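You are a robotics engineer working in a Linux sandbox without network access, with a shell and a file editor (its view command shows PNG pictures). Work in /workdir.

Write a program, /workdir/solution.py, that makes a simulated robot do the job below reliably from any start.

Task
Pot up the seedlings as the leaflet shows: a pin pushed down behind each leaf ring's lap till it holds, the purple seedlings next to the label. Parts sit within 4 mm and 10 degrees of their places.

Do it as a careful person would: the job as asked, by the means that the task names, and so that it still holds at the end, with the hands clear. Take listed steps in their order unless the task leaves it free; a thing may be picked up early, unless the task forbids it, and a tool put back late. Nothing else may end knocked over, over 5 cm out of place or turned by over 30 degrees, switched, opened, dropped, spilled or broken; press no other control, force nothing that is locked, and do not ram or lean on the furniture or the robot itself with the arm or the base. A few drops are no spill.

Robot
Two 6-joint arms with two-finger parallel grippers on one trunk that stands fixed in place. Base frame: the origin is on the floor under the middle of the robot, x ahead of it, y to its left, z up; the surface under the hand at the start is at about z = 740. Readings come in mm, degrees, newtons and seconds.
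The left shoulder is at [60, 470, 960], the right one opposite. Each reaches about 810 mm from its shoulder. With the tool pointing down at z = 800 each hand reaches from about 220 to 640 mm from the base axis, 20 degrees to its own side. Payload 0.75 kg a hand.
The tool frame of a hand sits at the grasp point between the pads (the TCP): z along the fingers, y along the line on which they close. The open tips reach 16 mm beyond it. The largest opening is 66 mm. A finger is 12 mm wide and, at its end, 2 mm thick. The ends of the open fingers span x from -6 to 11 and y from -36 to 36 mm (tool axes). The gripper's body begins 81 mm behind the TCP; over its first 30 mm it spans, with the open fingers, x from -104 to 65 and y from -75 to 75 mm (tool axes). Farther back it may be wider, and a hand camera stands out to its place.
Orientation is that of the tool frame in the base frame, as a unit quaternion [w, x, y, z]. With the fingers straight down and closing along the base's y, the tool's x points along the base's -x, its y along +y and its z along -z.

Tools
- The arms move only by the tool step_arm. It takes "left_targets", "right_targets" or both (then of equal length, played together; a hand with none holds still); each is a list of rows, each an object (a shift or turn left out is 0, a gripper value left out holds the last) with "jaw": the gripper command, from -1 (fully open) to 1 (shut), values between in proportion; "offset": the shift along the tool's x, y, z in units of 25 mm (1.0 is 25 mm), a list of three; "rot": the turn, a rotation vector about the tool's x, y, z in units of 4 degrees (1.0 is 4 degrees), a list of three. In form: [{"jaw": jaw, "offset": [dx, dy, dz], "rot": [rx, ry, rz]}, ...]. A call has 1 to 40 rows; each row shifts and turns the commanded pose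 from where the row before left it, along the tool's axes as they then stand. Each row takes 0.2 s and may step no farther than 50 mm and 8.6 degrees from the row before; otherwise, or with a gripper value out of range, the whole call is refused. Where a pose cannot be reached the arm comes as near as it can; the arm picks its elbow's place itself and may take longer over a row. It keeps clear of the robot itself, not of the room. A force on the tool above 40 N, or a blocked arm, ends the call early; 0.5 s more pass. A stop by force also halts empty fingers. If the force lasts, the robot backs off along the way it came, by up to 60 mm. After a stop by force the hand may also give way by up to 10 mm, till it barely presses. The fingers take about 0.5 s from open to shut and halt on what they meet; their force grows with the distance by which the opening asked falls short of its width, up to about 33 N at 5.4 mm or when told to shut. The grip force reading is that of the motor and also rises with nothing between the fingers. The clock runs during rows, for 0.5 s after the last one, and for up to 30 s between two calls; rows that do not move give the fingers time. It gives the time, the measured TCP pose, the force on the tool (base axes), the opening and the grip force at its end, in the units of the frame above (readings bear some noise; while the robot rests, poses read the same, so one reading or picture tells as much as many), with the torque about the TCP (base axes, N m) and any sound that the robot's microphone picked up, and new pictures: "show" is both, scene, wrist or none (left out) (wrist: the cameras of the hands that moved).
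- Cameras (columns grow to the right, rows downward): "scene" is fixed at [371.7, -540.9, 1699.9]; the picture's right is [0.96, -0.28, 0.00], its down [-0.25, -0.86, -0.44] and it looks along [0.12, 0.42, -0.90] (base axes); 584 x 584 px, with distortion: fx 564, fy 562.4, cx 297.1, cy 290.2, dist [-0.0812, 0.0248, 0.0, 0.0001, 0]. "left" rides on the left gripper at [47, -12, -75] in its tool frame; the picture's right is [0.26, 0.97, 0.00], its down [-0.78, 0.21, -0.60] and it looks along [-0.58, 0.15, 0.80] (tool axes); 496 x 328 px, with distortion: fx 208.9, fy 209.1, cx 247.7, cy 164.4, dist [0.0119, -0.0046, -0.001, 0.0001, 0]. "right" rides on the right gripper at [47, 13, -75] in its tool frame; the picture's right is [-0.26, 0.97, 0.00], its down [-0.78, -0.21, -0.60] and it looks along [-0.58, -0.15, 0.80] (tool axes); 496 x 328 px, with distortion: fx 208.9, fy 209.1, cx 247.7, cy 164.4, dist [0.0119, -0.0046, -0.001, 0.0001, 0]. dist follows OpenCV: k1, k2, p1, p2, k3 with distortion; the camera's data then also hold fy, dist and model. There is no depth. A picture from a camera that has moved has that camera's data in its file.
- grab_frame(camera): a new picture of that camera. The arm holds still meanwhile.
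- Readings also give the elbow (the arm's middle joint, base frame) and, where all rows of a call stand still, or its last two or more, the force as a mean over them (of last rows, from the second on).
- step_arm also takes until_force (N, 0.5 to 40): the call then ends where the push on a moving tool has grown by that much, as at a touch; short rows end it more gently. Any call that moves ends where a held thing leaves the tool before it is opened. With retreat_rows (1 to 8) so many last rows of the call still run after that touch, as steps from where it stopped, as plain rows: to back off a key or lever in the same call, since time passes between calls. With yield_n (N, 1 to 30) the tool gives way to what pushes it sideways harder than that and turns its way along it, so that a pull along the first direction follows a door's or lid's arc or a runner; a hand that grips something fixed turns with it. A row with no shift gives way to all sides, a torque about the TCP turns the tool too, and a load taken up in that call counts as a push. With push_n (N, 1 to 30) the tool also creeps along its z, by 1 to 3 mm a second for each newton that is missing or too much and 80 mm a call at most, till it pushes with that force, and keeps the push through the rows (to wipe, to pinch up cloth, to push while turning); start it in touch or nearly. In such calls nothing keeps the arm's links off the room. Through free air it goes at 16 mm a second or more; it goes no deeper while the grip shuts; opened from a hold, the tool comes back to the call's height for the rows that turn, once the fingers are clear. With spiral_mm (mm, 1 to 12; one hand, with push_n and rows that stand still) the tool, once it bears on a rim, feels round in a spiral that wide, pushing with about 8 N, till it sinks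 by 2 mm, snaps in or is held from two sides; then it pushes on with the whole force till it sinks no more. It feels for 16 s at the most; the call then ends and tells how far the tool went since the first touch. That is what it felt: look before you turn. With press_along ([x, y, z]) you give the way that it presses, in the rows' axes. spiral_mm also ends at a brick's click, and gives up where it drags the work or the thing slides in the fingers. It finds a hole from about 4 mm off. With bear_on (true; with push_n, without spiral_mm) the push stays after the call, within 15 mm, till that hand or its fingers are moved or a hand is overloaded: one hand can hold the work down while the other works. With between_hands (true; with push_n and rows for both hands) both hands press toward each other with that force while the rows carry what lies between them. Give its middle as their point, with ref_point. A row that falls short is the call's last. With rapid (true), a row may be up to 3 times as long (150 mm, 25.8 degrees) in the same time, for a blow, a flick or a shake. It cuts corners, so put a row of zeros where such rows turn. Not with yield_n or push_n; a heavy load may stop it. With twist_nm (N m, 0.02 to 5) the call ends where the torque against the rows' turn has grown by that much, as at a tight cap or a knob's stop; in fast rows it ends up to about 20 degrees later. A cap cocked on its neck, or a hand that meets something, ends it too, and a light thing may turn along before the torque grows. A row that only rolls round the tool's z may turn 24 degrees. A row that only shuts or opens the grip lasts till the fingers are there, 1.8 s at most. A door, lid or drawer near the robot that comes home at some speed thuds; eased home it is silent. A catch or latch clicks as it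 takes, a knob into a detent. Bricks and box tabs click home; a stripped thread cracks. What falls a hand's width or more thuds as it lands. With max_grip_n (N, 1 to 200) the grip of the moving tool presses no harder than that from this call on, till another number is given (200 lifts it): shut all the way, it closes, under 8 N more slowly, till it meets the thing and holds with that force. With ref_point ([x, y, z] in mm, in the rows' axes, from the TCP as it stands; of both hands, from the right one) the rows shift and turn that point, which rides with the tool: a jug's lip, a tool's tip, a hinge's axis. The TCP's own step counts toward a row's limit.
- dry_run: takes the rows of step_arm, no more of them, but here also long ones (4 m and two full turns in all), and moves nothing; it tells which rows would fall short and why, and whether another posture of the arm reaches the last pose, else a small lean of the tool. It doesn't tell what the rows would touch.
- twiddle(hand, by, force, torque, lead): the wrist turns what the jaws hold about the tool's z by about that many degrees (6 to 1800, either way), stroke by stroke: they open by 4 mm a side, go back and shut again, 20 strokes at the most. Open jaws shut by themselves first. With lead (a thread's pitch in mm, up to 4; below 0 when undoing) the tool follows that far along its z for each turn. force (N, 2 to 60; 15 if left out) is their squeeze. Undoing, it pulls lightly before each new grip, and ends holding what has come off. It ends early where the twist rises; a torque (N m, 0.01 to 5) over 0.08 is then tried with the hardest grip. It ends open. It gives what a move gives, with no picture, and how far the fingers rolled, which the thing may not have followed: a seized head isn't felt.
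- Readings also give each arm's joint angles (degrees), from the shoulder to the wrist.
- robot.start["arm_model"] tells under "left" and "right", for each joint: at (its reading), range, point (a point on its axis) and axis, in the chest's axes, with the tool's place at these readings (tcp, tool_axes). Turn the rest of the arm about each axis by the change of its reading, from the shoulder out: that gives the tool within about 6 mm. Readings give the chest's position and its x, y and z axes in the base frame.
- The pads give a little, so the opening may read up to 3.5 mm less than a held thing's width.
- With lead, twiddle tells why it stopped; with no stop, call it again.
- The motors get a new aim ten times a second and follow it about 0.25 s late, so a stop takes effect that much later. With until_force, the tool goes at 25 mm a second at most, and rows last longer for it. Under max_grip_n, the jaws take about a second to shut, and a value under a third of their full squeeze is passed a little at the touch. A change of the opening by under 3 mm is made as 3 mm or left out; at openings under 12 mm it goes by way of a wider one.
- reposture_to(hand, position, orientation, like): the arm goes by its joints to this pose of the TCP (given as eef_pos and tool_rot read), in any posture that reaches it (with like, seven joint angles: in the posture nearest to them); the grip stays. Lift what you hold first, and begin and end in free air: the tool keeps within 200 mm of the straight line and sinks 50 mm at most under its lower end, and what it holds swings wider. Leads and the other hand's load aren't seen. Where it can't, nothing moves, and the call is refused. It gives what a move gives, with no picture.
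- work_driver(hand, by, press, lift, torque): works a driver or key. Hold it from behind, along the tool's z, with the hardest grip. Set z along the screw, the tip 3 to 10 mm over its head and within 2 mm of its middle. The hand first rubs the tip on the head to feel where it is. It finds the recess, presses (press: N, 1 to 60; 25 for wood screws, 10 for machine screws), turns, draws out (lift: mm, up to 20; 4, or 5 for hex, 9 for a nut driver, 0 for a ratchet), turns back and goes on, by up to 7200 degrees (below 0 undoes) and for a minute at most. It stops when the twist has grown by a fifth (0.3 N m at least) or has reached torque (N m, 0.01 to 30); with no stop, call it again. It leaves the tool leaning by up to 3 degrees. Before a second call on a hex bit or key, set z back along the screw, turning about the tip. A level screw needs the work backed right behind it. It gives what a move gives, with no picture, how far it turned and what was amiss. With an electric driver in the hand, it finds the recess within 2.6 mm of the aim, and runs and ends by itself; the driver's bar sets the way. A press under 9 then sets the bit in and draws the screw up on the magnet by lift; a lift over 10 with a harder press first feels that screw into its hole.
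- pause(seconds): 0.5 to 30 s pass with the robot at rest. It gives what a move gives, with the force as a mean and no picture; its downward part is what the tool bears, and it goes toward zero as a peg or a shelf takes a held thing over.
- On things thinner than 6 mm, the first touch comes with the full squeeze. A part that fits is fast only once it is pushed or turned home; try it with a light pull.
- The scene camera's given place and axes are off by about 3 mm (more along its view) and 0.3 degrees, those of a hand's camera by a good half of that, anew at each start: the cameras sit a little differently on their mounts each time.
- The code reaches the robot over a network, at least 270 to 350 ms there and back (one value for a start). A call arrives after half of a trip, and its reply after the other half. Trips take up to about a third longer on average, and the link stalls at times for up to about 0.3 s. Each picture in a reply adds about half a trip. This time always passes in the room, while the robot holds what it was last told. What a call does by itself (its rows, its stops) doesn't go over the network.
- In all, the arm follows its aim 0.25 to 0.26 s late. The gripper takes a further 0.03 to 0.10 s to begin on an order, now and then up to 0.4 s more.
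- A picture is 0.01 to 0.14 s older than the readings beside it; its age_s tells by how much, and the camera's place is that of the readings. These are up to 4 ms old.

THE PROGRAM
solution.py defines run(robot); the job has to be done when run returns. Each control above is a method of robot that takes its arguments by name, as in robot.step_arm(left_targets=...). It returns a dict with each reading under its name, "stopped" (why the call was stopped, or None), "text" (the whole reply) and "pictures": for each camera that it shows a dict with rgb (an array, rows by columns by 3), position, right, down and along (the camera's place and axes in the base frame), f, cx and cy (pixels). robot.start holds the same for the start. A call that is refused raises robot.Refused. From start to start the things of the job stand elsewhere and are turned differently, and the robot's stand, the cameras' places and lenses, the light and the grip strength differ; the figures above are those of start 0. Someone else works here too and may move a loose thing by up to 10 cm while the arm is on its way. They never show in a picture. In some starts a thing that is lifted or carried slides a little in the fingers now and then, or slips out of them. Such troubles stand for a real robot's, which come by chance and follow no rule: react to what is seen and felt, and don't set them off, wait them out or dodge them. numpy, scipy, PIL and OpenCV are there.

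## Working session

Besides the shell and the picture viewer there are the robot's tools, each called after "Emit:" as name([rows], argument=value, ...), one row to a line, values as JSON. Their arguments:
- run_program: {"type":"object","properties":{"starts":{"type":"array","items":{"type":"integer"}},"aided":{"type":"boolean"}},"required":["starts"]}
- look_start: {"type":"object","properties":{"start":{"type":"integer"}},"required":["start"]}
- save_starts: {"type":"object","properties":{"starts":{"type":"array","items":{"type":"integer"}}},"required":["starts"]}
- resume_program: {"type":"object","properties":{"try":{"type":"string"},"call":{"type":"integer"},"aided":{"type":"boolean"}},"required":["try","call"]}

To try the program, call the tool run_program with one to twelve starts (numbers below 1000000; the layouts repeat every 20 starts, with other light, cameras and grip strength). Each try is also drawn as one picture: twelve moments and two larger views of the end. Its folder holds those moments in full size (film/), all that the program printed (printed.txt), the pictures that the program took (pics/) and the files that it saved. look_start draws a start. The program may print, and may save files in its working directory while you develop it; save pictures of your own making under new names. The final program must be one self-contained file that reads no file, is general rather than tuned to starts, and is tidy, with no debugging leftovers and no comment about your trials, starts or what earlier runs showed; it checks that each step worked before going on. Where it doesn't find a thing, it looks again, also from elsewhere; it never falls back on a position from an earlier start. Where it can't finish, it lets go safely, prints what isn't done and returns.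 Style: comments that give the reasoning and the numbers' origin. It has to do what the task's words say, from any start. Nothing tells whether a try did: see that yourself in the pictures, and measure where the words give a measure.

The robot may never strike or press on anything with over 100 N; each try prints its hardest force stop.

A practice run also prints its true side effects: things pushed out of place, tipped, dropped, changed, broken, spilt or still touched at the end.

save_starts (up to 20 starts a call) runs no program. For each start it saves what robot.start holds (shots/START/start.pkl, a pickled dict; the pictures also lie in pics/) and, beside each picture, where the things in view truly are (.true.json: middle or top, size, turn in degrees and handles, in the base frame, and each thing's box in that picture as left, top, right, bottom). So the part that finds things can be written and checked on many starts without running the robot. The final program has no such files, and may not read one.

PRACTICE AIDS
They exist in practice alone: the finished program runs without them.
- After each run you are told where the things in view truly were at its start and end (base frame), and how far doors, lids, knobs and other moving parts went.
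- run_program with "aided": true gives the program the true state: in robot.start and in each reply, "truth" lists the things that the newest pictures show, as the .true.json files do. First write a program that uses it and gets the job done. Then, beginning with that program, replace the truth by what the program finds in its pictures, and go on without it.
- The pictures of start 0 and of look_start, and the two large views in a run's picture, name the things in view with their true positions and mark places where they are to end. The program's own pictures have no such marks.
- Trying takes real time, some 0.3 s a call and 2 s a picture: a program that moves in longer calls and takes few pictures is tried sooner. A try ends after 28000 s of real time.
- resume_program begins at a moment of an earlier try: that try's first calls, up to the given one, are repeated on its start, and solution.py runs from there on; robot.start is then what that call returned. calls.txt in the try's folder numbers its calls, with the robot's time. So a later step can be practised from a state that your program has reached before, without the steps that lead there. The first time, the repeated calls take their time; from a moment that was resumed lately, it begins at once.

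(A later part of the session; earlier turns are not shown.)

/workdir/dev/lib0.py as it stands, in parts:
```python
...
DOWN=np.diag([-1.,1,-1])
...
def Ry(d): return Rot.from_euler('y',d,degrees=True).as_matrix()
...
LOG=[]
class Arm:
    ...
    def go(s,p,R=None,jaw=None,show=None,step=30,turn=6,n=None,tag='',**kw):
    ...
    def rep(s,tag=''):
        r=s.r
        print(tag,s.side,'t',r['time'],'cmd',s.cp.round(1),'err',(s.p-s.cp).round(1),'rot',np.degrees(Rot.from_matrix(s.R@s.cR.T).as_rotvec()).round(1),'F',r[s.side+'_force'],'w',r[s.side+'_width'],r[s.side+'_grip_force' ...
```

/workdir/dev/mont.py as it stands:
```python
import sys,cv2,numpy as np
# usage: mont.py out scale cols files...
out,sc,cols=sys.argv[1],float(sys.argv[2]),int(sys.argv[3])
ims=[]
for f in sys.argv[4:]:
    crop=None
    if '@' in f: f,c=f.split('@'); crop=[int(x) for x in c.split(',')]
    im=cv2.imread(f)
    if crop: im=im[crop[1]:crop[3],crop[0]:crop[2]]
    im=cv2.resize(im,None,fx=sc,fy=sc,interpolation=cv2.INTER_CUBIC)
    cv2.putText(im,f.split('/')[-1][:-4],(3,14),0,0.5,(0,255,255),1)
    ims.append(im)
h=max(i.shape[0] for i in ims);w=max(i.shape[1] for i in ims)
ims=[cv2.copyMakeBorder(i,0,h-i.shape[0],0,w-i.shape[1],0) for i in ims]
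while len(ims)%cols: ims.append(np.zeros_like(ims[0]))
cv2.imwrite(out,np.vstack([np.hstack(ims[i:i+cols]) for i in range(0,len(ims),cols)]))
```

View /workdir/tmp/a.png

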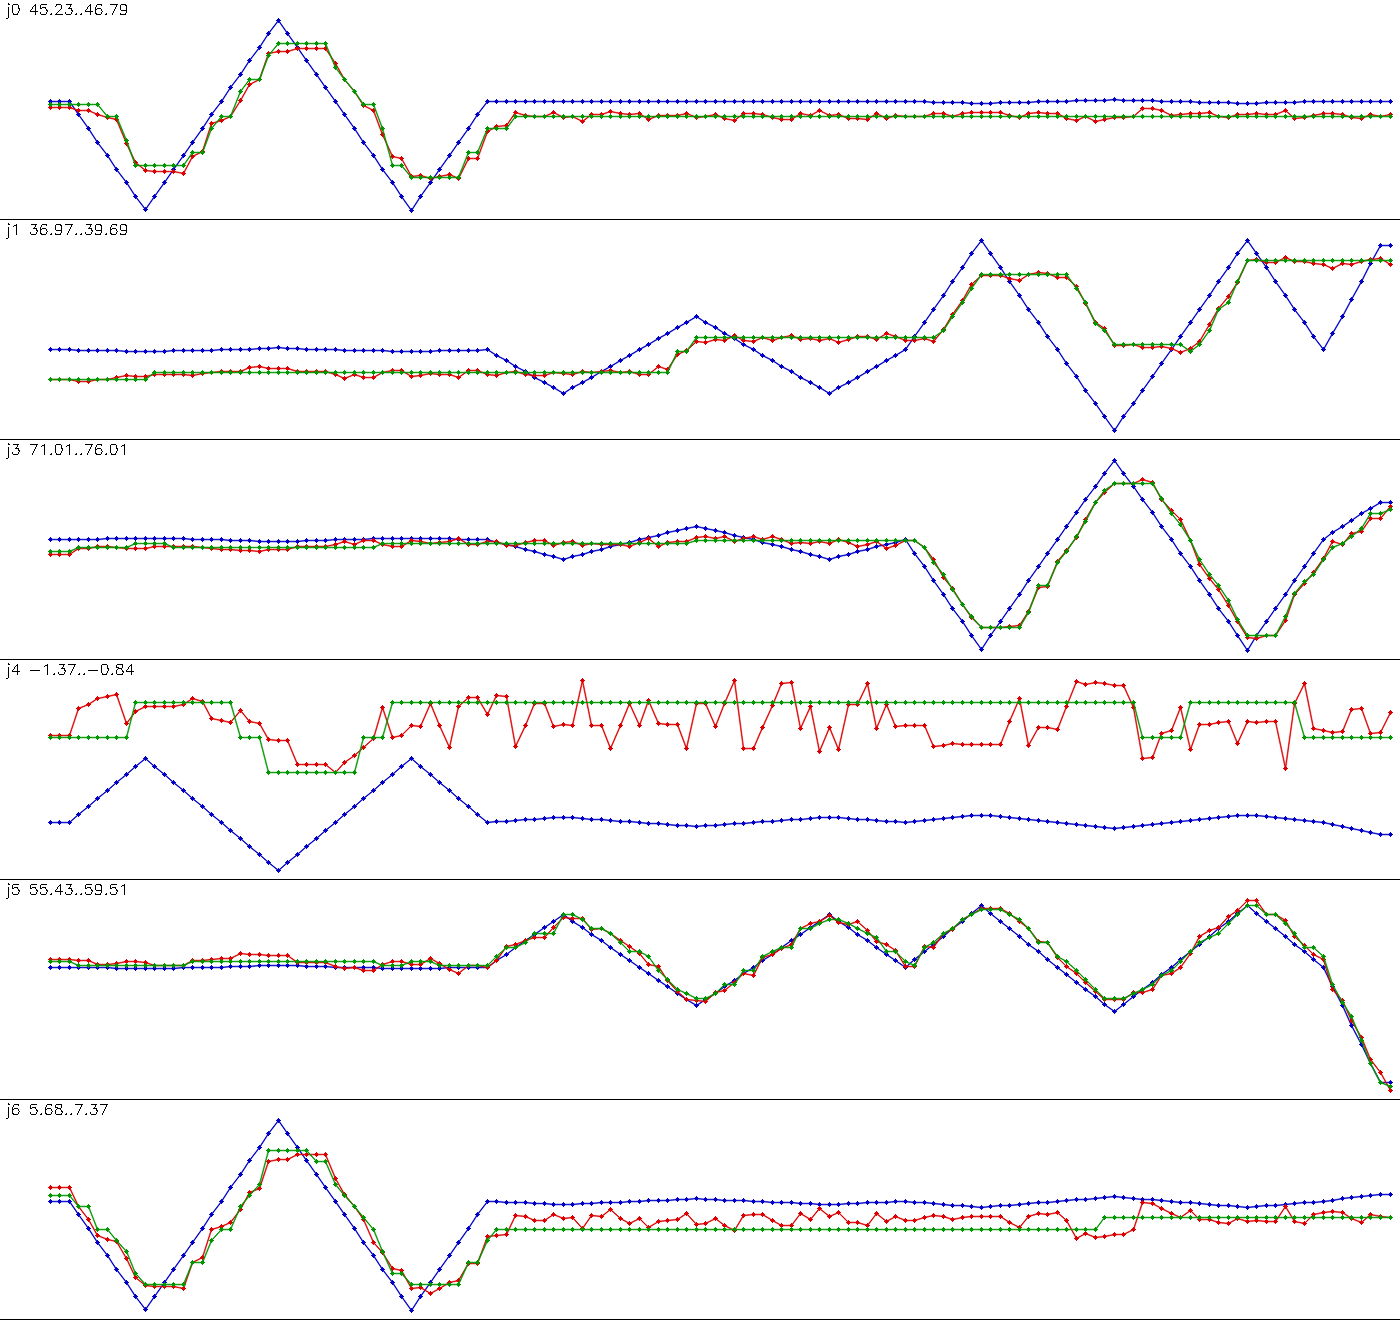

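```bash
cd /workdir; cat > dev/vis0.py <<'EOF'
import numpy as np, cv2, json, pickle
from scipy.spatial.transform import Rotation as Rot
from scipy.optimize import least_squares
from scipy.ndimage import map_coordinates
def Rz(d): return Rot.from_euler('z',d,degrees=True).as_matrix()
class Cam:
    def __init__(s,c,rgb=None):
        s.p=np.array(c['position'],float);R=np.array([c['right'],c['down'],c['along']],float).T
        u,_,v=np.linalg.svd(R);s.R=u@v
        s.f=np.array([c['f'],c['fy']]);s.c=np.array([c['cx'],c['cy']]);s.d=np.array(c['dist'],float)
        s.rgb=c['rgb'] if rgb is None else rgb
    @staticmethod
    def load(fn): return Cam(json.load(open(fn+'.json')),cv2.imread(fn+'.png')[...,::-1].copy())
    def moved(s,x):
        import copy;o=copy.copy(s);o.p=s.p+x[:3];o.R=Rot.from_rotvec(np.radians(x[3:6])).as_matrix()@s.R;return o
    def px(s,P):
        X=(np.asarray(P,float)-s.p)@s.R;z=np.maximum(X[...,2],1e-3);x=X[...,0]/z;y=X[...,1]/z
        r=np.minimum(x*x+y*y,3);k1,k2,p1,p2,k3=s.d;g=1+r*(k1+r*(k2+r*k3))
        return np.stack([x*g+2*p1*x*y+p2*(r+2*x*x),y*g+p1*(r+2*y*y)+2*p2*x*y],-1)*s.f+s.c
    def ray(s,uv):
        uv=np.asarray(uv,float)
        d=cv2.undistortPoints(uv.reshape(-1,1,2),np.array([[s.f[0],0,s.c[0]],[0,s.f[1],s.c[1]],[0,0,1]]),s.d)[:,0]
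        return (np.c_[d,np.ones(len(d))]@s.R.T).reshape(uv.shape[:-1]+(3,))
    def hit(s,uv,z):
        d=s.ray(uv);return s.p+d*((z-s.p[2])/d[...,2:])
    def top(s,c,z,half,res,img=None):
        n=int(half/res);a=np.arange(-n,n+1)*res
        X,Y=np.meshgrid(c[0]-a,c[1]-a,indexing='ij')
        uv=s.px(np.stack([X,Y,np.full_like(X,z)],-1)).astype(np.float32)
        return cv2.remap(s.rgb if img is None else img,uv[...,0],uv[...,1],cv2.INTER_CUBIC)
def circ(c,r,z,n=60):
    a=np.linspace(0,2*np.pi,n,endpoint=False);return np.c_[c[0]+r*np.cos(a),c[1]+r*np.sin(a),np.full(n,z)]
def draw(cam,curves,sc=3,cols=None):
    im=cv2.resize(cam.rgb[...,::-1],None,fx=sc,fy=sc,interpolation=cv2.INTER_CUBIC)
    for i,P in enumerate(curves):
        for u in cam.px(P):
            if np.abs(u).max()<3000: cv2.circle(im,(int(round(((u[0]+.5)*sc-.5)*16)),int(round(((u[1]+.5)*sc-.5)*16))),16,cols[i] if cols else (0,0,255),-1,cv2.LINE_AA,4)
    return im
EOF
cat > tmp/t.py <<'EOF'
import sys;sys.path.insert(0,'dev')
from vis0 import *
T=json.load(open('shots/0/pics/000_scene.true.json'))['things']
rings=[(np.array(t['centre'])+Rz(t['yaw'])@[0,2.5,0]) for t in T if 'ring' in t['name']]
ims=[]
for n in('001','003','005','008'):
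    c=Cam.load(f'runs/003_start0/pics/{n}_left')
    ims.append(draw(c,[circ(r,18.6,782) for r in rings],1.5))
cv2.imwrite('tmp/a.png',np.vstack([np.hstack(ims[:2]),np.hstack(ims[2:])]))
EOF
python3 tmp/t.py
```

```text
(no output)
```

View /workdir/tmp/a.png

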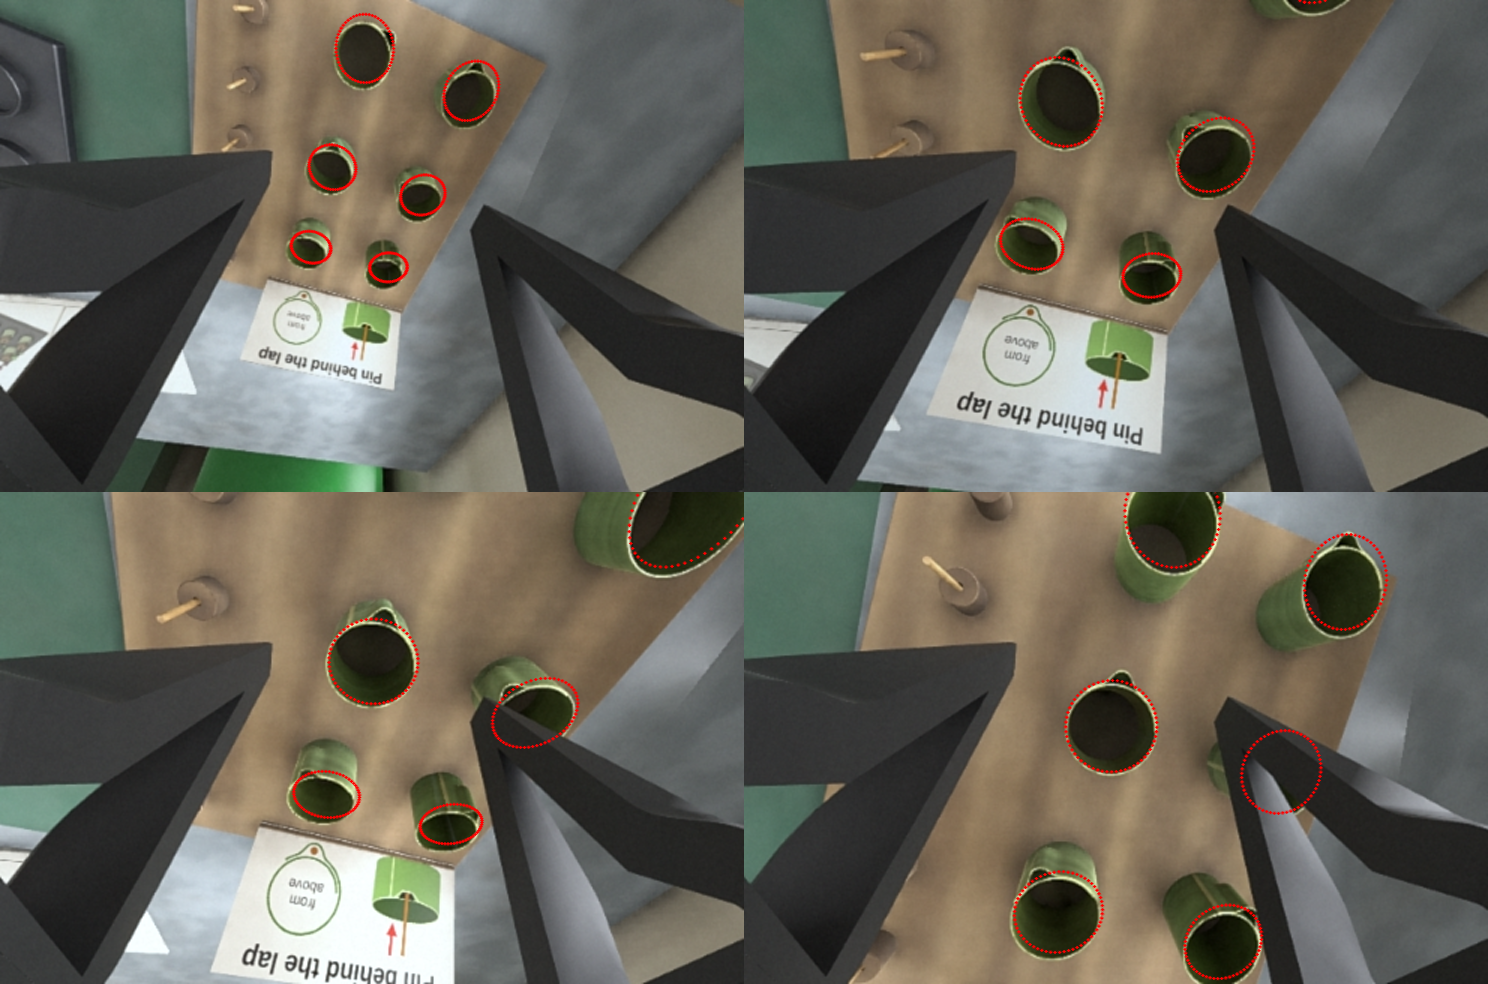

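```bash
cd /workdir; cat >> dev/vis0.py <<'EOF'
def finger_mask(side,shape=(328,496)):
    m=np.zeros(shape,np.uint8)
    A=np.array([[0,107],[184,97],[185,125],[70,328],[0,328]]);B=np.array([[322,132],[496,222],[496,328],[346,328],[309,152]])
    cv2.fillPoly(m,[A,B],1)
    return m if side=='left' else m[:,::-1]
def sample(img,uv): return map_coordinates(img,[uv[...,1],uv[...,0]],order=1,mode='nearest')
def normals(uv):
    t=np.roll(uv,-1,0)-np.roll(uv,1,0);t/=np.linalg.norm(t,axis=1)[:,None]+1e-9;return np.c_[t[:,1],-t[:,0]]
def ridge(img,uv,n,w):
    s=np.arange(-w,w+.01,.25)
    pr=lambda o: sample(img,uv[:,None]+n[:,None]*(s+o)[None,:,None])
    c=pr(0);v=np.minimum(c-pr(-2),c-pr(2))+0.0*c
    k=np.clip((2*c-pr(-1.5)-pr(1.5)).argmax(1),1,len(s)-2);i=np.arange(len(uv));g=2*c-pr(-1.5)-pr(1.5)
    a,b,d=g[i,k-1],g[i,k],g[i,k+1];o=np.clip(.5*(a-d)/(a-2*b+d-1e-9),-1,1)
    return uv+n*(s[k]+.25*o)[:,None],v[i,k]
EOF
cat > tmp/t.py <<'EOF'
import sys;sys.path.insert(0,'dev')
from vis0 import *
T=json.load(open('shots/0/pics/000_scene.true.json'))['things']
rings=np.array([(np.array(t['centre'])+Rz(t['yaw'])@[0,2.5,0]) for t in T if 'ring' in t['name']])
ims=[];names=('001','003','004','005','007','008','009','011')
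cams=[Cam.load(f'runs/003_start0/pics/{n}_left') for n in names]
X=np.zeros((len(cams),6));dr=np.zeros((6,2));rad=18.6
M=finger_mask('left')
for it,w in enumerate((9,7,5,3,2,2)):
    obs=[]
    for i,c0 in enumerate(cams):
        c=c0.moved(X[i]);g=cv2.GaussianBlur(c.rgb[...,1].astype(np.float32),(0,0),.6)
        for j,r in enumerate(rings):
            P=circ(r[:2]+dr[j],rad,782);uv=c.px(P);n=normals(uv);q,v=ridge(g,uv,n,w)
            ok=(v>10)&(uv[:,0]>3)&(uv[:,0]<492)&(uv[:,1]>3)&(uv[:,1]<324)&(sample(M.astype(float),uv)<.1)
            obs.append((i,j,ok,q,n))
    def res(x):
        Xs=x[:X.size].reshape(-1,6);d=x[X.size:-1].reshape(6,2);cs=[c.moved(a) for c,a in zip(cams,Xs)]
        return np.concatenate([((cs[i].px(circ(rings[j][:2]+d[j],x[-1],782))-q)*n).sum(1)[ok] for i,j,ok,q,n in obs if ok.any()]+[d.ravel()*1.,Xs.ravel()*.02])
    s=least_squares(res,np.r_[X.ravel(),dr.ravel(),rad],loss='cauchy',f_scale=max(.3,w/4));x=s.x
    X=x[:X.size].reshape(-1,6);dr=x[X.size:-1].reshape(6,2);rad=x[-1]
print('rad',rad,dr.round(2),np.median(np.abs(s.fun)))
Rc=np.array([[.26,.97,0],[-.78,.21,-.6],[-.58,.15,.8]]).T
for n,c,x in zip(names,cams,X):
    o=c.R@Rc.T@np.array([-47,12,75]);c2=c.moved(x);o2=c2.R@Rc.T@np.array([-47,12,75])
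    print(n,x.round(2),'tcp err',(c2.p+o2-c.p-o).round(2))
    ims.append(draw(c2,[circ(r[:2]+d,rad,782) for r,d in zip(rings,dr)],1.5))
cv2.imwrite('tmp/a.png',np.vstack([np.hstack(ims[:2]),np.hstack(ims[4:6])]))
EOF
python3 tmp/t.py
```

```text
rad 18.374841418350417 [[-0.01  0.32]
 [ 0.27 -0.55]
 [ 0.04  0.01]
 [-0.31 -0.05]
 [ 0.07  0.02]
 [-0.1   0.04]] 0.13429339495820525
001 [ 1.9  -0.29 -1.04 -0.05  1.42  1.17] tcp err [-0.23  0.57 -2.17]
003 [ 2.   -0.36 -1.   -0.23  1.53  1.21] tcp err [-0.28  0.29 -2.24]
004 [ 2.98 -0.57 -2.26 -0.11  1.61  1.41] tcp err [ 1.1   0.99 -4.19]
005 [ 2.38 -0.62 -1.34  0.11  1.43  1.29] tcp err [ 0.21  0.54 -2.45]
007 [ 1.78 -0.76 -0.71  0.05  1.46  1.23] tcp err [-0.39  0.29 -1.87]
008 [ 2.02 -0.92  0.17  0.21  1.56  0.85] tcp err [-0.56 -0.57  0.16]
009 [ 2.76 -0.92 -1.15  0.26  1.44  1.33] tcp err [ 0.56  0.45 -2.21]
011 [ 1.93 -0.67 -1.46  0.26  1.11  1.24] tcp err [ 0.19  0.65 -2.27]
```

```bash
cd /workdir; cat > dev/e4.py <<'EOF'
def lean_for(side,p,extra=0):
    s=np.array([60,470 if side=='left' else -470]);d=np.array(p[:2])-s
    return np.degrees(np.arctan2(d[1],d[0])),np.linalg.norm(d)
def run(robot):
    L=Arm(robot,'left');R=Arm(robot,'right')
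    R.go([330,-400,980],DOWN,tag='a')
    r=L.go([330,400,980],DOWN,show='both',tag='a')
    T=r['truth']+robot.start['truth']
    tray=[t for t in T if 'tray' in t['name']][0];c=np.array(tray['centre']);Z=Rz(tray['yaw']+90)
    lab=[t for t in T if 'label' in t['name']][0];lc=np.array(lab['centre'])
    for off,z,yaw,lean in [((-60,60),900,-30,0),((-45,70),810,-30,0),((-45,70),790,0,0),((25,70),800,-30,-20),((-45,0),800,-45,10),((40,0),800,-45,25),((25,0),830,-45,10)]:
        p=c+Z@[off[0],off[1],0];p[2]=z
        L.go(p,Rz(yaw)@Ry(-lean)@DOWN,show='wrist',tag='tray')
    L.go([330,300,950],DOWN,tag='a')
    for off,z,yaw,lean in [((-60,-60),900,30,0),((-45,-70),800,30,0),((50,0),800,20,20)]:
        p=c+Z@[off[0],off[1],0];p[2]=z
        R.go(p+[0,0,60],Rz(yaw)@Ry(-lean)@DOWN,tag='tray')
        R.go(p,Rz(yaw)@Ry(-lean)@DOWN,show='wrist',tag='tray')
    R.go(p+[0,0,100],tag='tray')
    R.go([lc[0]-170,lc[1]-20,950],DOWN,show='wrist',tag='board')
    R.go([lc[0]-20,lc[1],865],DOWN,show='wrist',tag='label')
    R.go([lc[0]+20,lc[1],875],Rz(150)@DOWN,show='wrist',tag='label')
    R.go([lc[0]+10,lc[1],865],Rz(90)@DOWN,show='wrist',tag='label')
    s=[t for t in T if 'purple' in t['name']][1];sc=np.array(s['centre'])
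    R.go([sc[0],sc[1],860],Rz(90)@DOWN,show='wrist',tag='seed')
    R.go([sc[0],sc[1],860],DOWN,show='wrist',tag='seed')
    R.go([sc[0],sc[1],860],Ry(30)@DOWN,show='wrist',tag='seed')
    R.go([sc[0],sc[1],860],DOWN,tag='seed')
    R.go([sc[0],sc[1],815],DOWN,show='wrist',tag='seed')
    R.go([sc[0],sc[1],795],DOWN,show='wrist',tag='seed')
    R.go([sc[0],sc[1],900],DOWN,tag='seed')
    pickle.dump(LOG,open('log.pkl','wb'))
EOF
sed -i "s/^        print(tag,s.side/        if VERB: print(tag,s.side/; s/^LOG=\[\]/LOG=[];VERB=False/" dev/lib0.py; cat dev/lib0.py dev/e4.py > solution.py
```

```text
(no output)
```

Emit:
run_program(starts=[10], aided=true)

```text
start 10: the program ran to its end; ended at 67 s after 28 calls; force stops 0; side effects: none; picture: runs/008_start10/film.png
truly, at the start (base frame, mm): black potting tray middle [408.0, 19.0, 757.0], turned -91.0 degrees; rolled leaf ring middle [282.0, 391.0, 765.0], turned -81.0 degrees; green plug seedling middle [281.0, -239.0, 789.0], turned -83.0 degrees; rolled leaf ring middle [274.0, 316.0, 765.0], turned -136.0 degrees; green plug seedling middle [405.0, -305.0, 789.0], turned -83.0 degrees; rolled leaf ring middle [365.0, 380.0, 765.0], turned -36.0 degrees; green plug seedling middle [287.0, -411.0, 789.0], turned -171.0 degrees; rolled leaf ring middle [356.0, 305.0, 765.0], turned -91.0 degrees; purple plug seedling middle [395.0, -225.0, 789.0], turned -83.0 degrees; rolled leaf ring middle [447.0, 374.0, 765.0], turned -116.0 degrees; purple plug seedling middle [291.0, -319.0, 789.0], turned -83.0 degrees; rolled leaf ring middle [439.0, 294.0, 765.0], turned -61.0 degrees; purple plug seedling middle [415.0, -384.0, 789.0], turned -83.0 degrees; yellow row label middle [493.0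, -273.0, 789.0], turned -83.0 degrees; palm rib pin middle [268.0, 237.0, 768.0], turned 174.0 degrees; palm rib pin middle [311.0, 232.0, 768.0], turned 174.0 degrees
truly, at the end (base frame, mm): black potting tray middle [408.0, 19.0, 757.0], turned -91.0 degrees; rolled leaf ring middle [282.0, 391.0, 765.0], turned -81.0 degrees; green plug seedling middle [281.0, -239.0, 789.0], turned -83.0 degrees; rolled leaf ring middle [274.0, 316.0, 765.0], turned -136.0 degrees; green plug seedling middle [405.0, -305.0, 789.0], turned -83.0 degrees; rolled leaf ring middle [365.0, 380.0, 765.0], turned -36.0 degrees; green plug seedling middle [287.0, -411.0, 789.0], turned -171.0 degrees; rolled leaf ring middle [356.0, 305.0, 765.0], turned -91.0 degrees; purple plug seedling middle [395.0, -225.0, 789.0], turned -83.0 degrees; rolled leaf ring middle [447.0, 374.0, 765.0], turned -116.0 degrees; purple plug seedling middle [291.0, -319.0, 789.0], turned -83.0 degrees; rolled leaf ring middle [439.0, 294.0, 765.0], turned -61.0 degrees; purple plug seedling middle [415.0, -384.0, 789.0], turned -83.0 degrees; yellow row label middle [493.0, -273.0, 789.0], turned -83.0 degrees; parts board middle [375.0, -308.0, 754.0], turned -83.0 degrees; parts board middle [394.0, 309.0, 786.0], turned -96.0 degrees
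```

```bash
cd /workdir; P=runs/008_start10/pics; F=($(ls $P/*left.png $P/*right.png | sort | grep -v 000_)); echo ${F[@]} | sed "s#$P/##g"; python3 dev/mont.py tmp/a.png 1.5 2 ${F[2]} ${F[3]} ${F[4]} ${F[6]} ${F[9]} ${F[10]};  python3 dev/mont.py tmp/b.png 1.5 2 ${F[11]} ${F[12]} ${F[13]} ${F[14]} ${F[15]} ${F[17]} ${F[18]} ${F[19]}
```

```text
002_left.png 003_left.png 004_left.png 006_left.png 007_left.png 008_left.png 010_left.png 011_left.png 015_right.png 018_right.png 020_right.png 023_right.png 024_right.png 026_right.png 028_right.png 029_right.png 031_right.png 032_right.png 035_right.png 036_right.png
```

View /workdir/tmp/a.png

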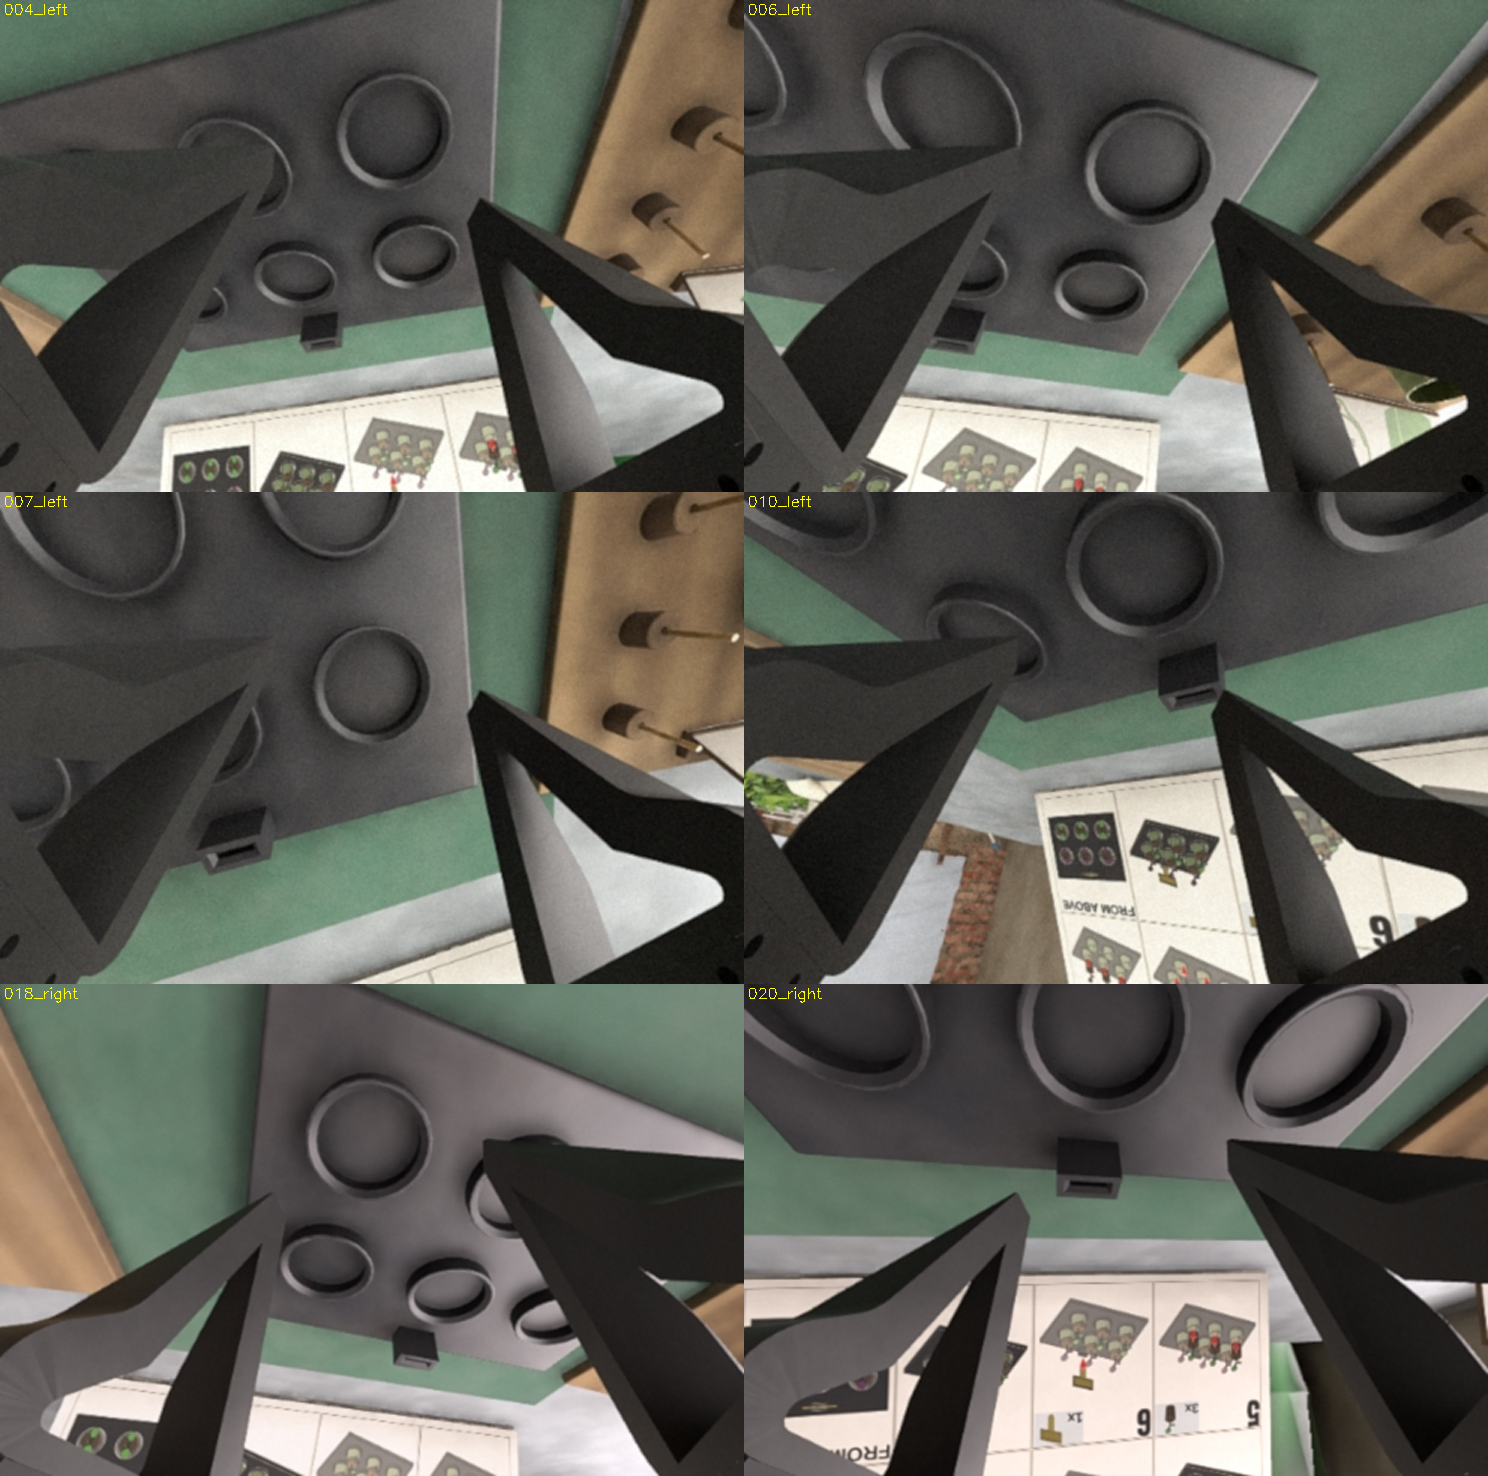

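View /workdir/tmp/b.png

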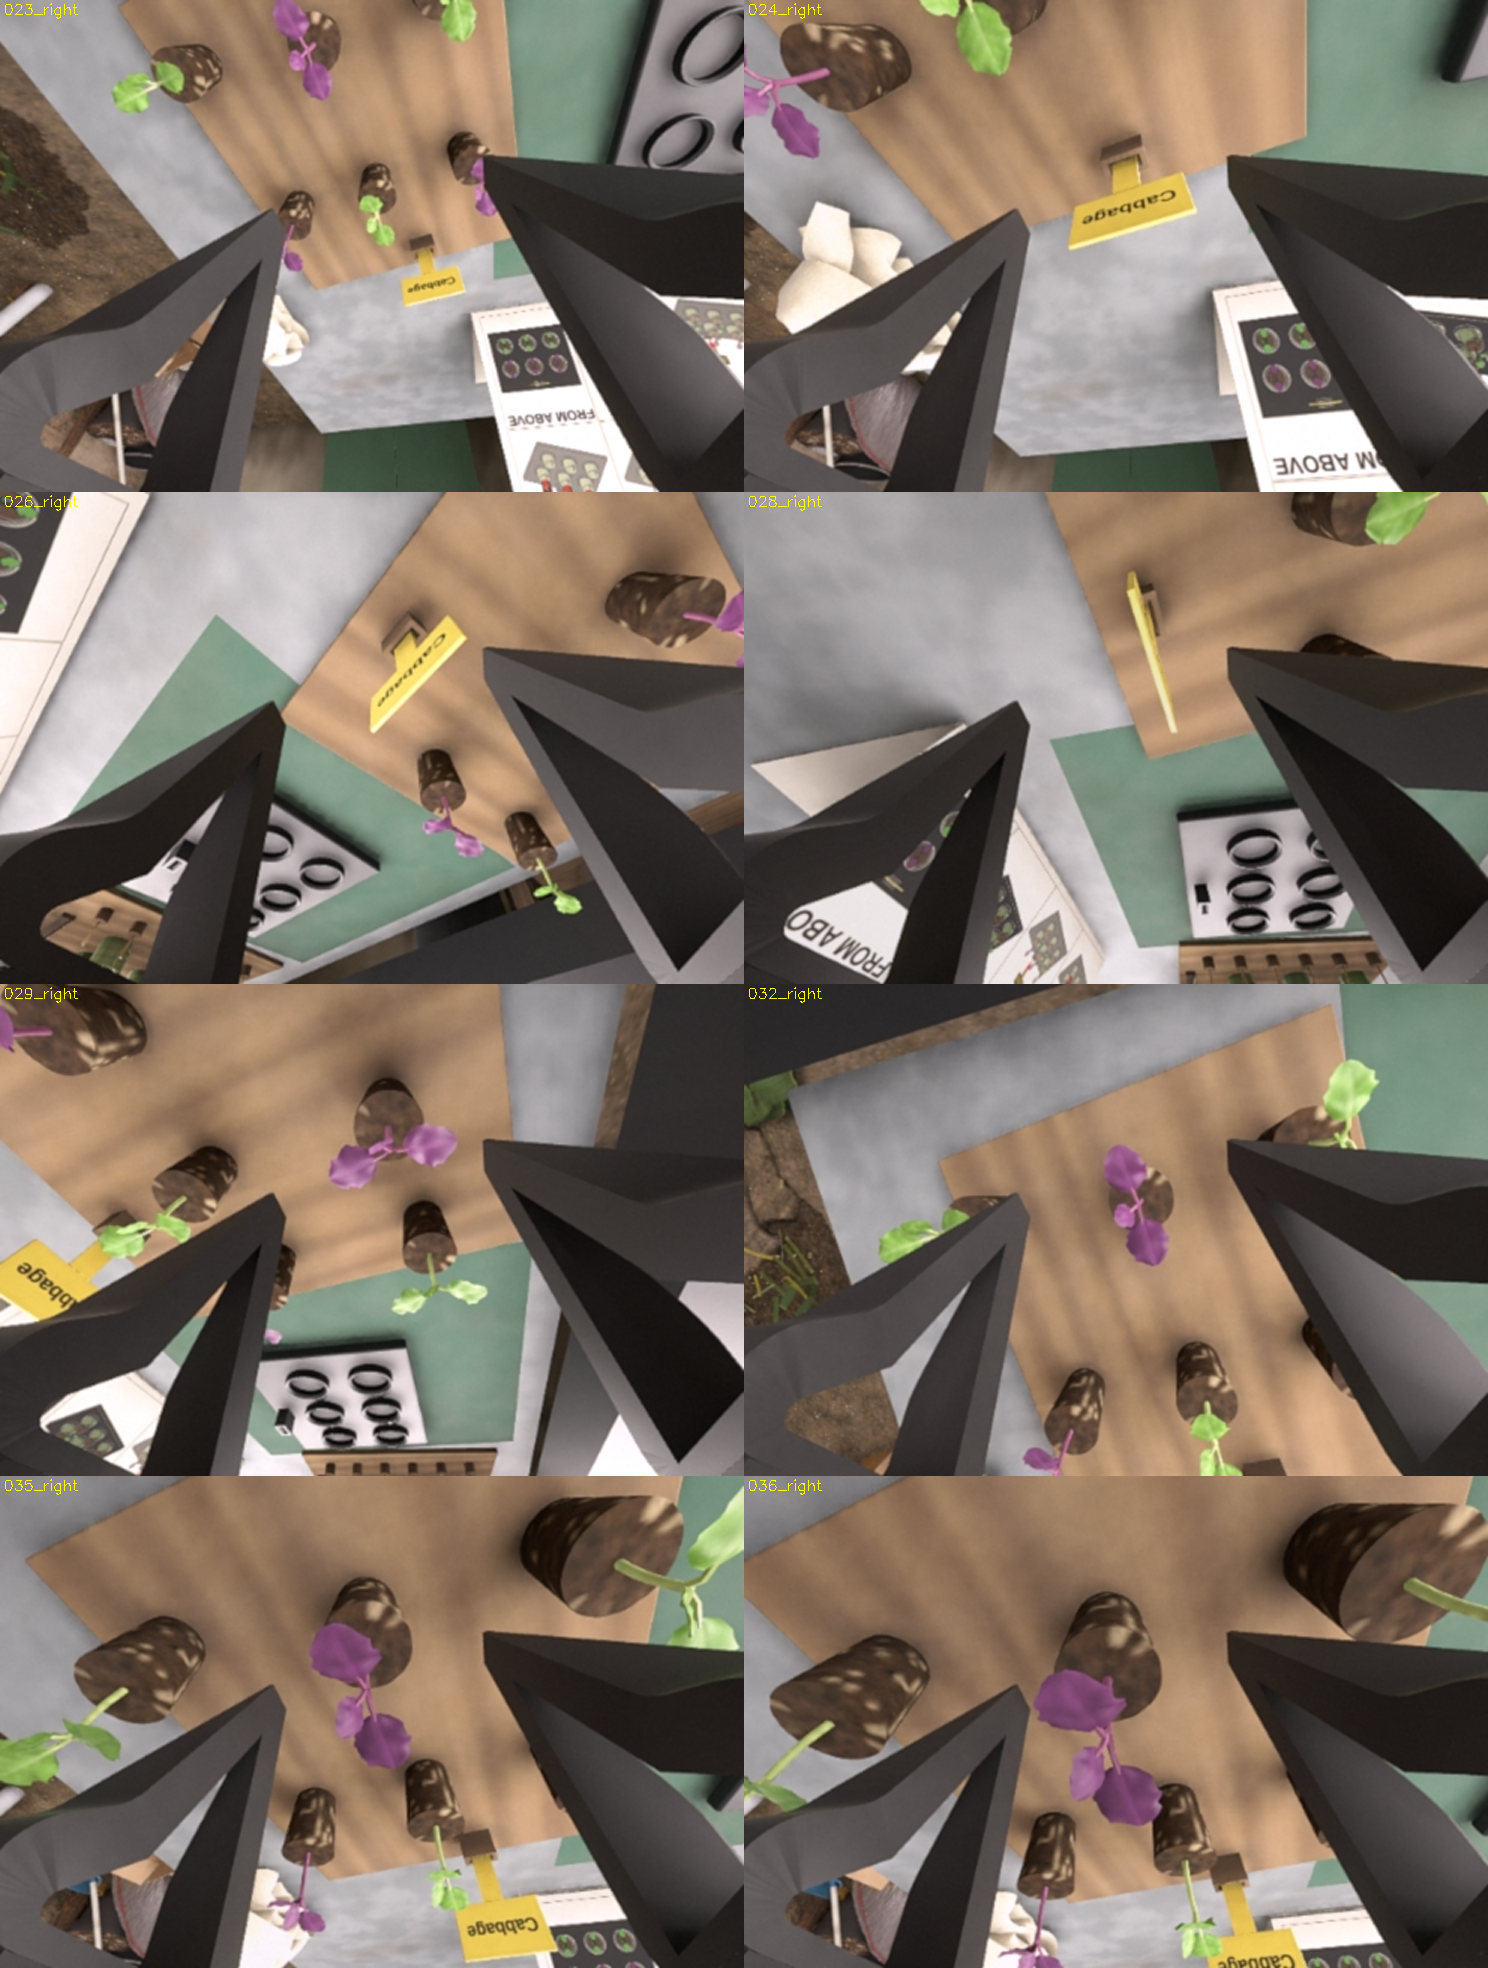

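```bash
cd /workdir; cat >> dev/vis0.py <<'EOF'
def edge(img,uv,n,w,sign=0):
    s=np.arange(-w,w+.01,.25)
    pr=lambda o: sample(img,uv[:,None]+n[:,None]*(s+o)[None,:,None])
    g=pr(.75)-pr(-.75);g=np.abs(g) if sign==0 else g*sign
    k=np.clip(g.argmax(1),1,len(s)-2);i=np.arange(len(uv))
    a,b,d=g[i,k-1],g[i,k],g[i,k+1];o=np.clip(.5*(a-d)/(a-2*b+d-1e-9),-1,1)
    return uv+n*(s[k]+.25*o)[:,None],b
def seg(a,b,n): return np.linspace(a,b,n+2)[1:-1]
def nrm(uv):
    t=np.gradient(uv,axis=0);t/=np.linalg.norm(t,axis=1)[:,None]+1e-9;return np.c_[t[:,1],-t[:,0]]
EOF
cat > tmp/t.py <<'EOF'
import sys;sys.path.insert(0,'dev')
from vis0 import *
names='003_left 004_left 006_left 007_left 008_left 010_left 011_left 015_right 018_right 020_right'.split()
cams=[Cam.load(f'runs/008_start10/pics/{n}') for n in names]
C=np.array([408,19,0.]);Z=Rz(-91)
W=lambda P: np.asarray(P)@Z.T+C
def model(g):
    y1,y2,dx,ro,zc,zt=g
    return [W(circ((x,y),ro,zc,48)) for y in(y1,y2) for x in(-dx,0,dx)]
def outline(c,zt):
    k=np.array([[-115,-90],[115,-90],[115,90],[-115,90]],float);out=[]
    pc=(c.p-C)@Z
    for i in range(4):
        a,b=k[i],k[(i+1)%4];m=(a+b)/2;nn=m/np.linalg.norm(m)
        z=740 if (pc[:2]-m)@nn>0 else zt
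        out.append(W(seg([*a,z],[*b,z],40)))
    return out
g=np.array([28,-42,70,25,758,750.]);X=np.zeros((len(cams),6))
for it,w in enumerate((12,8,5,3,2,2,1.5)):
    obs=[]
    for i,c0 in enumerate(cams):
        c=c0.moved(X[i]);M=cv2.dilate(finger_mask(names[i][4:]).copy(),np.ones((9,9))).astype(float)
        I=cv2.GaussianBlur(c.rgb.astype(np.float32),(0,0),.8);ch=(I[...,1]-I[...,0]);gr=np.log(I.mean(2)+10)*50
        for j,P in enumerate(outline(c,g[5])+(model(g) if it>1 else [])):
            uv=c.px(P);n=nrm(uv);q,v=edge(ch if j<4 else gr,uv,n,w if j<4 else min(w,2.5))
            ok=(v>2)&(uv[:,0]>3)&(uv[:,0]<492)&(uv[:,1]>3)&(uv[:,1]<324)&(sample(M,uv)<.1)
            if ok.any():obs.append((i,j,ok,q,n))
    def res(x):
        Xs=x[:X.size].reshape(-1,6);gg=x[X.size:];cs=[c.moved(a) for c,a in zip(cams,Xs)];mo=model(gg);ol=[outline(c,gg[5]) for c in cs]
        return np.concatenate([((cs[i].px((ol[i]+mo)[j])-q)*n).sum(1)[ok] for i,j,ok,q,n in obs]+[Xs.ravel()*.05,(Xs[1:7]-Xs[:6]).ravel()*.5,(Xs[8:]-Xs[7:9]).ravel()*.5,(gg-g)*.1])
    s=least_squares(res,np.r_[X.ravel(),g],loss='cauchy',f_scale=max(.4,w/4));x=s.x
    X=x[:X.size].reshape(-1,6);g=x[X.size:];print(g.round(2),np.median(np.abs(s.fun)))
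print(X.round(1))
pickle.dump((names,X),open('tmp/trayfit.pkl','wb'))
ims=[draw(cams[i].moved(X[i]),outline(cams[i].moved(X[i]),g[5])+model(g),1.5) for i in(1,3,8,9)]
cv2.imwrite('tmp/a.png',np.vstack([np.hstack(ims[:2]),np.hstack(ims[2:])]))
EOF
time python3 tmp/t.py
```

```text
[ 28.   -42.    70.    25.   758.   752.27] 0.18817971878540352
[ 28.   -42.    70.    25.   758.   750.88] 0.16110947298368064
[ 25.92 -43.37  69.6   23.86 751.83 742.9 ] 0.36931963284639624
[ 24.76 -44.68  69.78  23.24 750.46 740.94] 0.382140115053061
[ 24.67 -44.72  69.95  23.03 747.16 737.11] 0.33620837812766907
[ 24.64 -44.95  69.91  22.96 748.58 738.34] 0.34288774566709085
[ 24.62 -45.06  69.85  22.94 749.34 738.89] 0.32335396054611276
[[ -3.8  -9.9 -15.9   1.7  -4.1   2.2]
 [ -5.4 -10.  -15.7   1.5  -3.6   1.4]
 [ -4.5  -9.  -16.2   1.1  -3.5   1.2]
 [ -6.6  -6.8 -15.6   1.6  -4.2   2. ]
 [ -6.8 -10.6 -15.4   0.8  -3.3   1.3]
 [ -9.1 -12.5 -14.4   0.4  -2.5   0.8]
 [ -6.8 -10.3 -15.7   1.2  -3.7   2.2]
 [  2.    0.4 -16.6  -0.3  -1.1   1.8]
 [  0.3  -1.8 -17.8  -0.1  -1.    2.2]
 [ -1.8   1.1 -19.2  -0.5  -1.9   2.2]]
real	0m20.709s
user	0m30.841s
sys	0m0.112s
```

View /workdir/tmp/a.png

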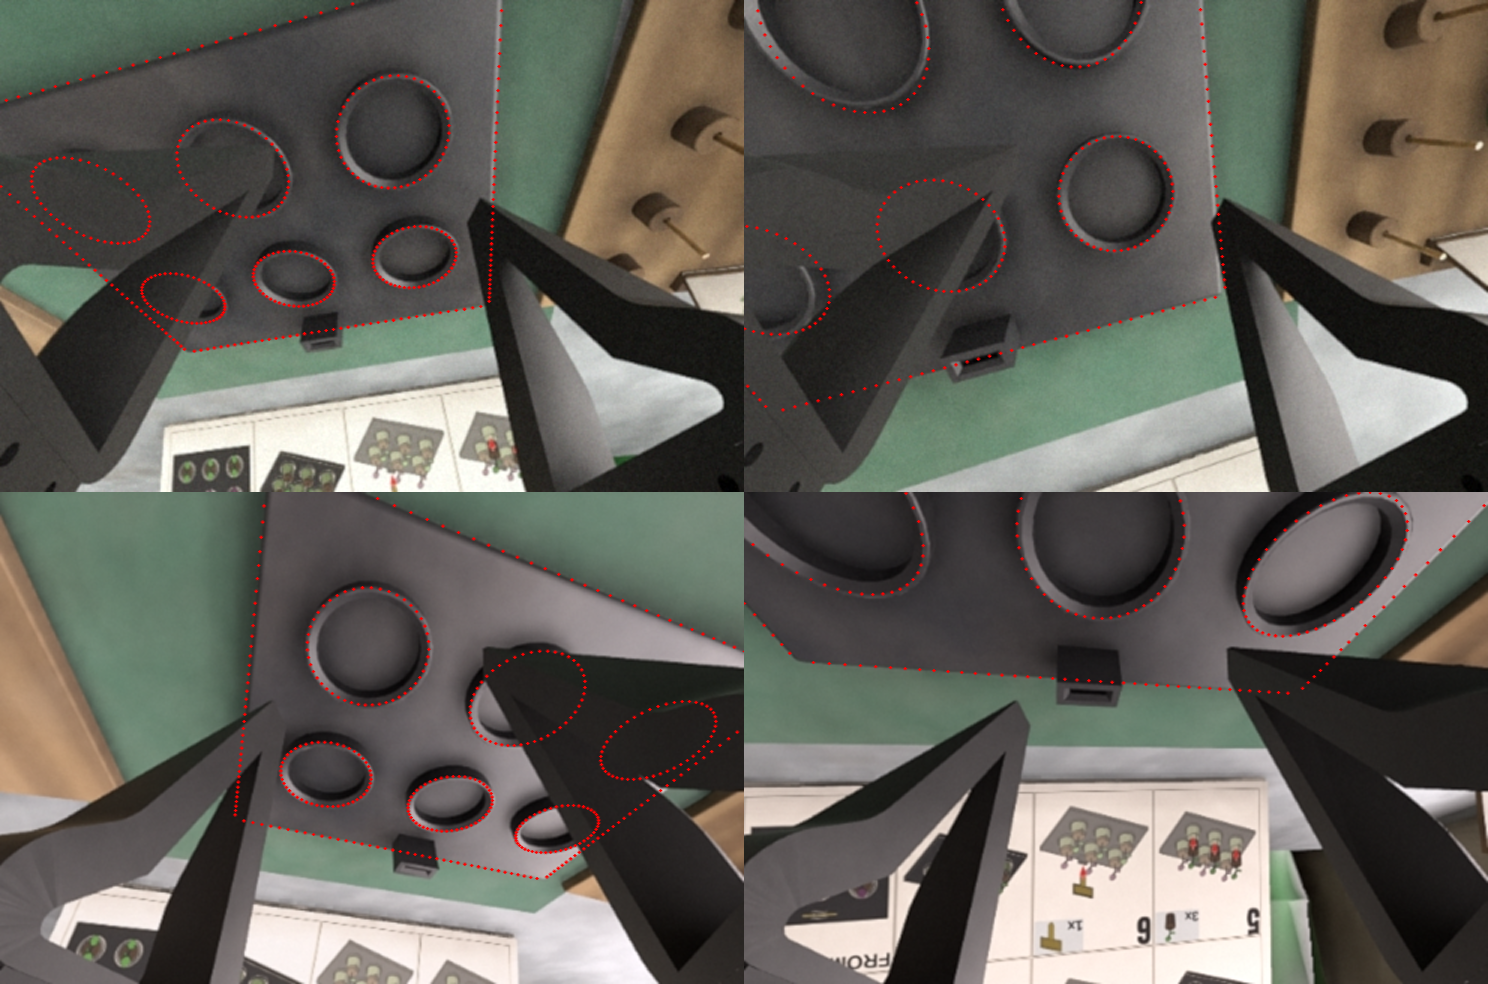

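```bash
cd /workdir; cat > tmp/t2.py <<'EOF'
import sys;sys.path.insert(0,'dev')
from vis0 import *
names,X=pickle.load(open('tmp/trayfit.pkl','rb'))
X=X.copy();X[:,2]+=750-738.9
cams=[Cam.load(f'runs/008_start10/pics/{n}').moved(x) for n,x in zip(names,X)]
C=np.array([408,19,0.]);Z=Rz(-91)
W=lambda P: np.asarray(P,float)@Z.T+C
def rect(c,x0,y0,z,hx,hy,res):
    Xg,Yg=np.meshgrid(np.arange(-hx,hx,res)+x0,-np.arange(-hy,hy,res)+y0)
    uv=c.px(W(np.stack([Xg,Yg,np.full_like(Xg,z)],-1))).astype(np.float32)
    im=cv2.remap(c.rgb[...,::-1].copy(),uv[...,0],uv[...,1],cv2.INTER_CUBIC);im=np.clip(im*1.8,0,255).astype(np.uint8)
    for a in range(-hx,hx+1,5):
        for b in range(-hy,hy+1,5): cv2.circle(im,(int((a+hx)/res),int((b+hy)/res)),1,(0,0,255) if a and b else (0,255,255),-1)
    return im
rows=[np.hstack([rect(cams[i],0,79,z,20,15,.11) for i in(3,5,9,8)]) for z in (772,774)]
rows.append(np.hstack([rect(cams[i],x,y,760,30,30,.165) for i,x,y in((3,-70,25),(1,-70,-45),(8,70,-45),(5,0,25))]))
w=min(r.shape[1] for r in rows)
cv2.imwrite('tmp/a.png',np.vstack([r[:,:w] for r in rows]))
EOF
python3 tmp/t2.py
```

```text
(no output)
```

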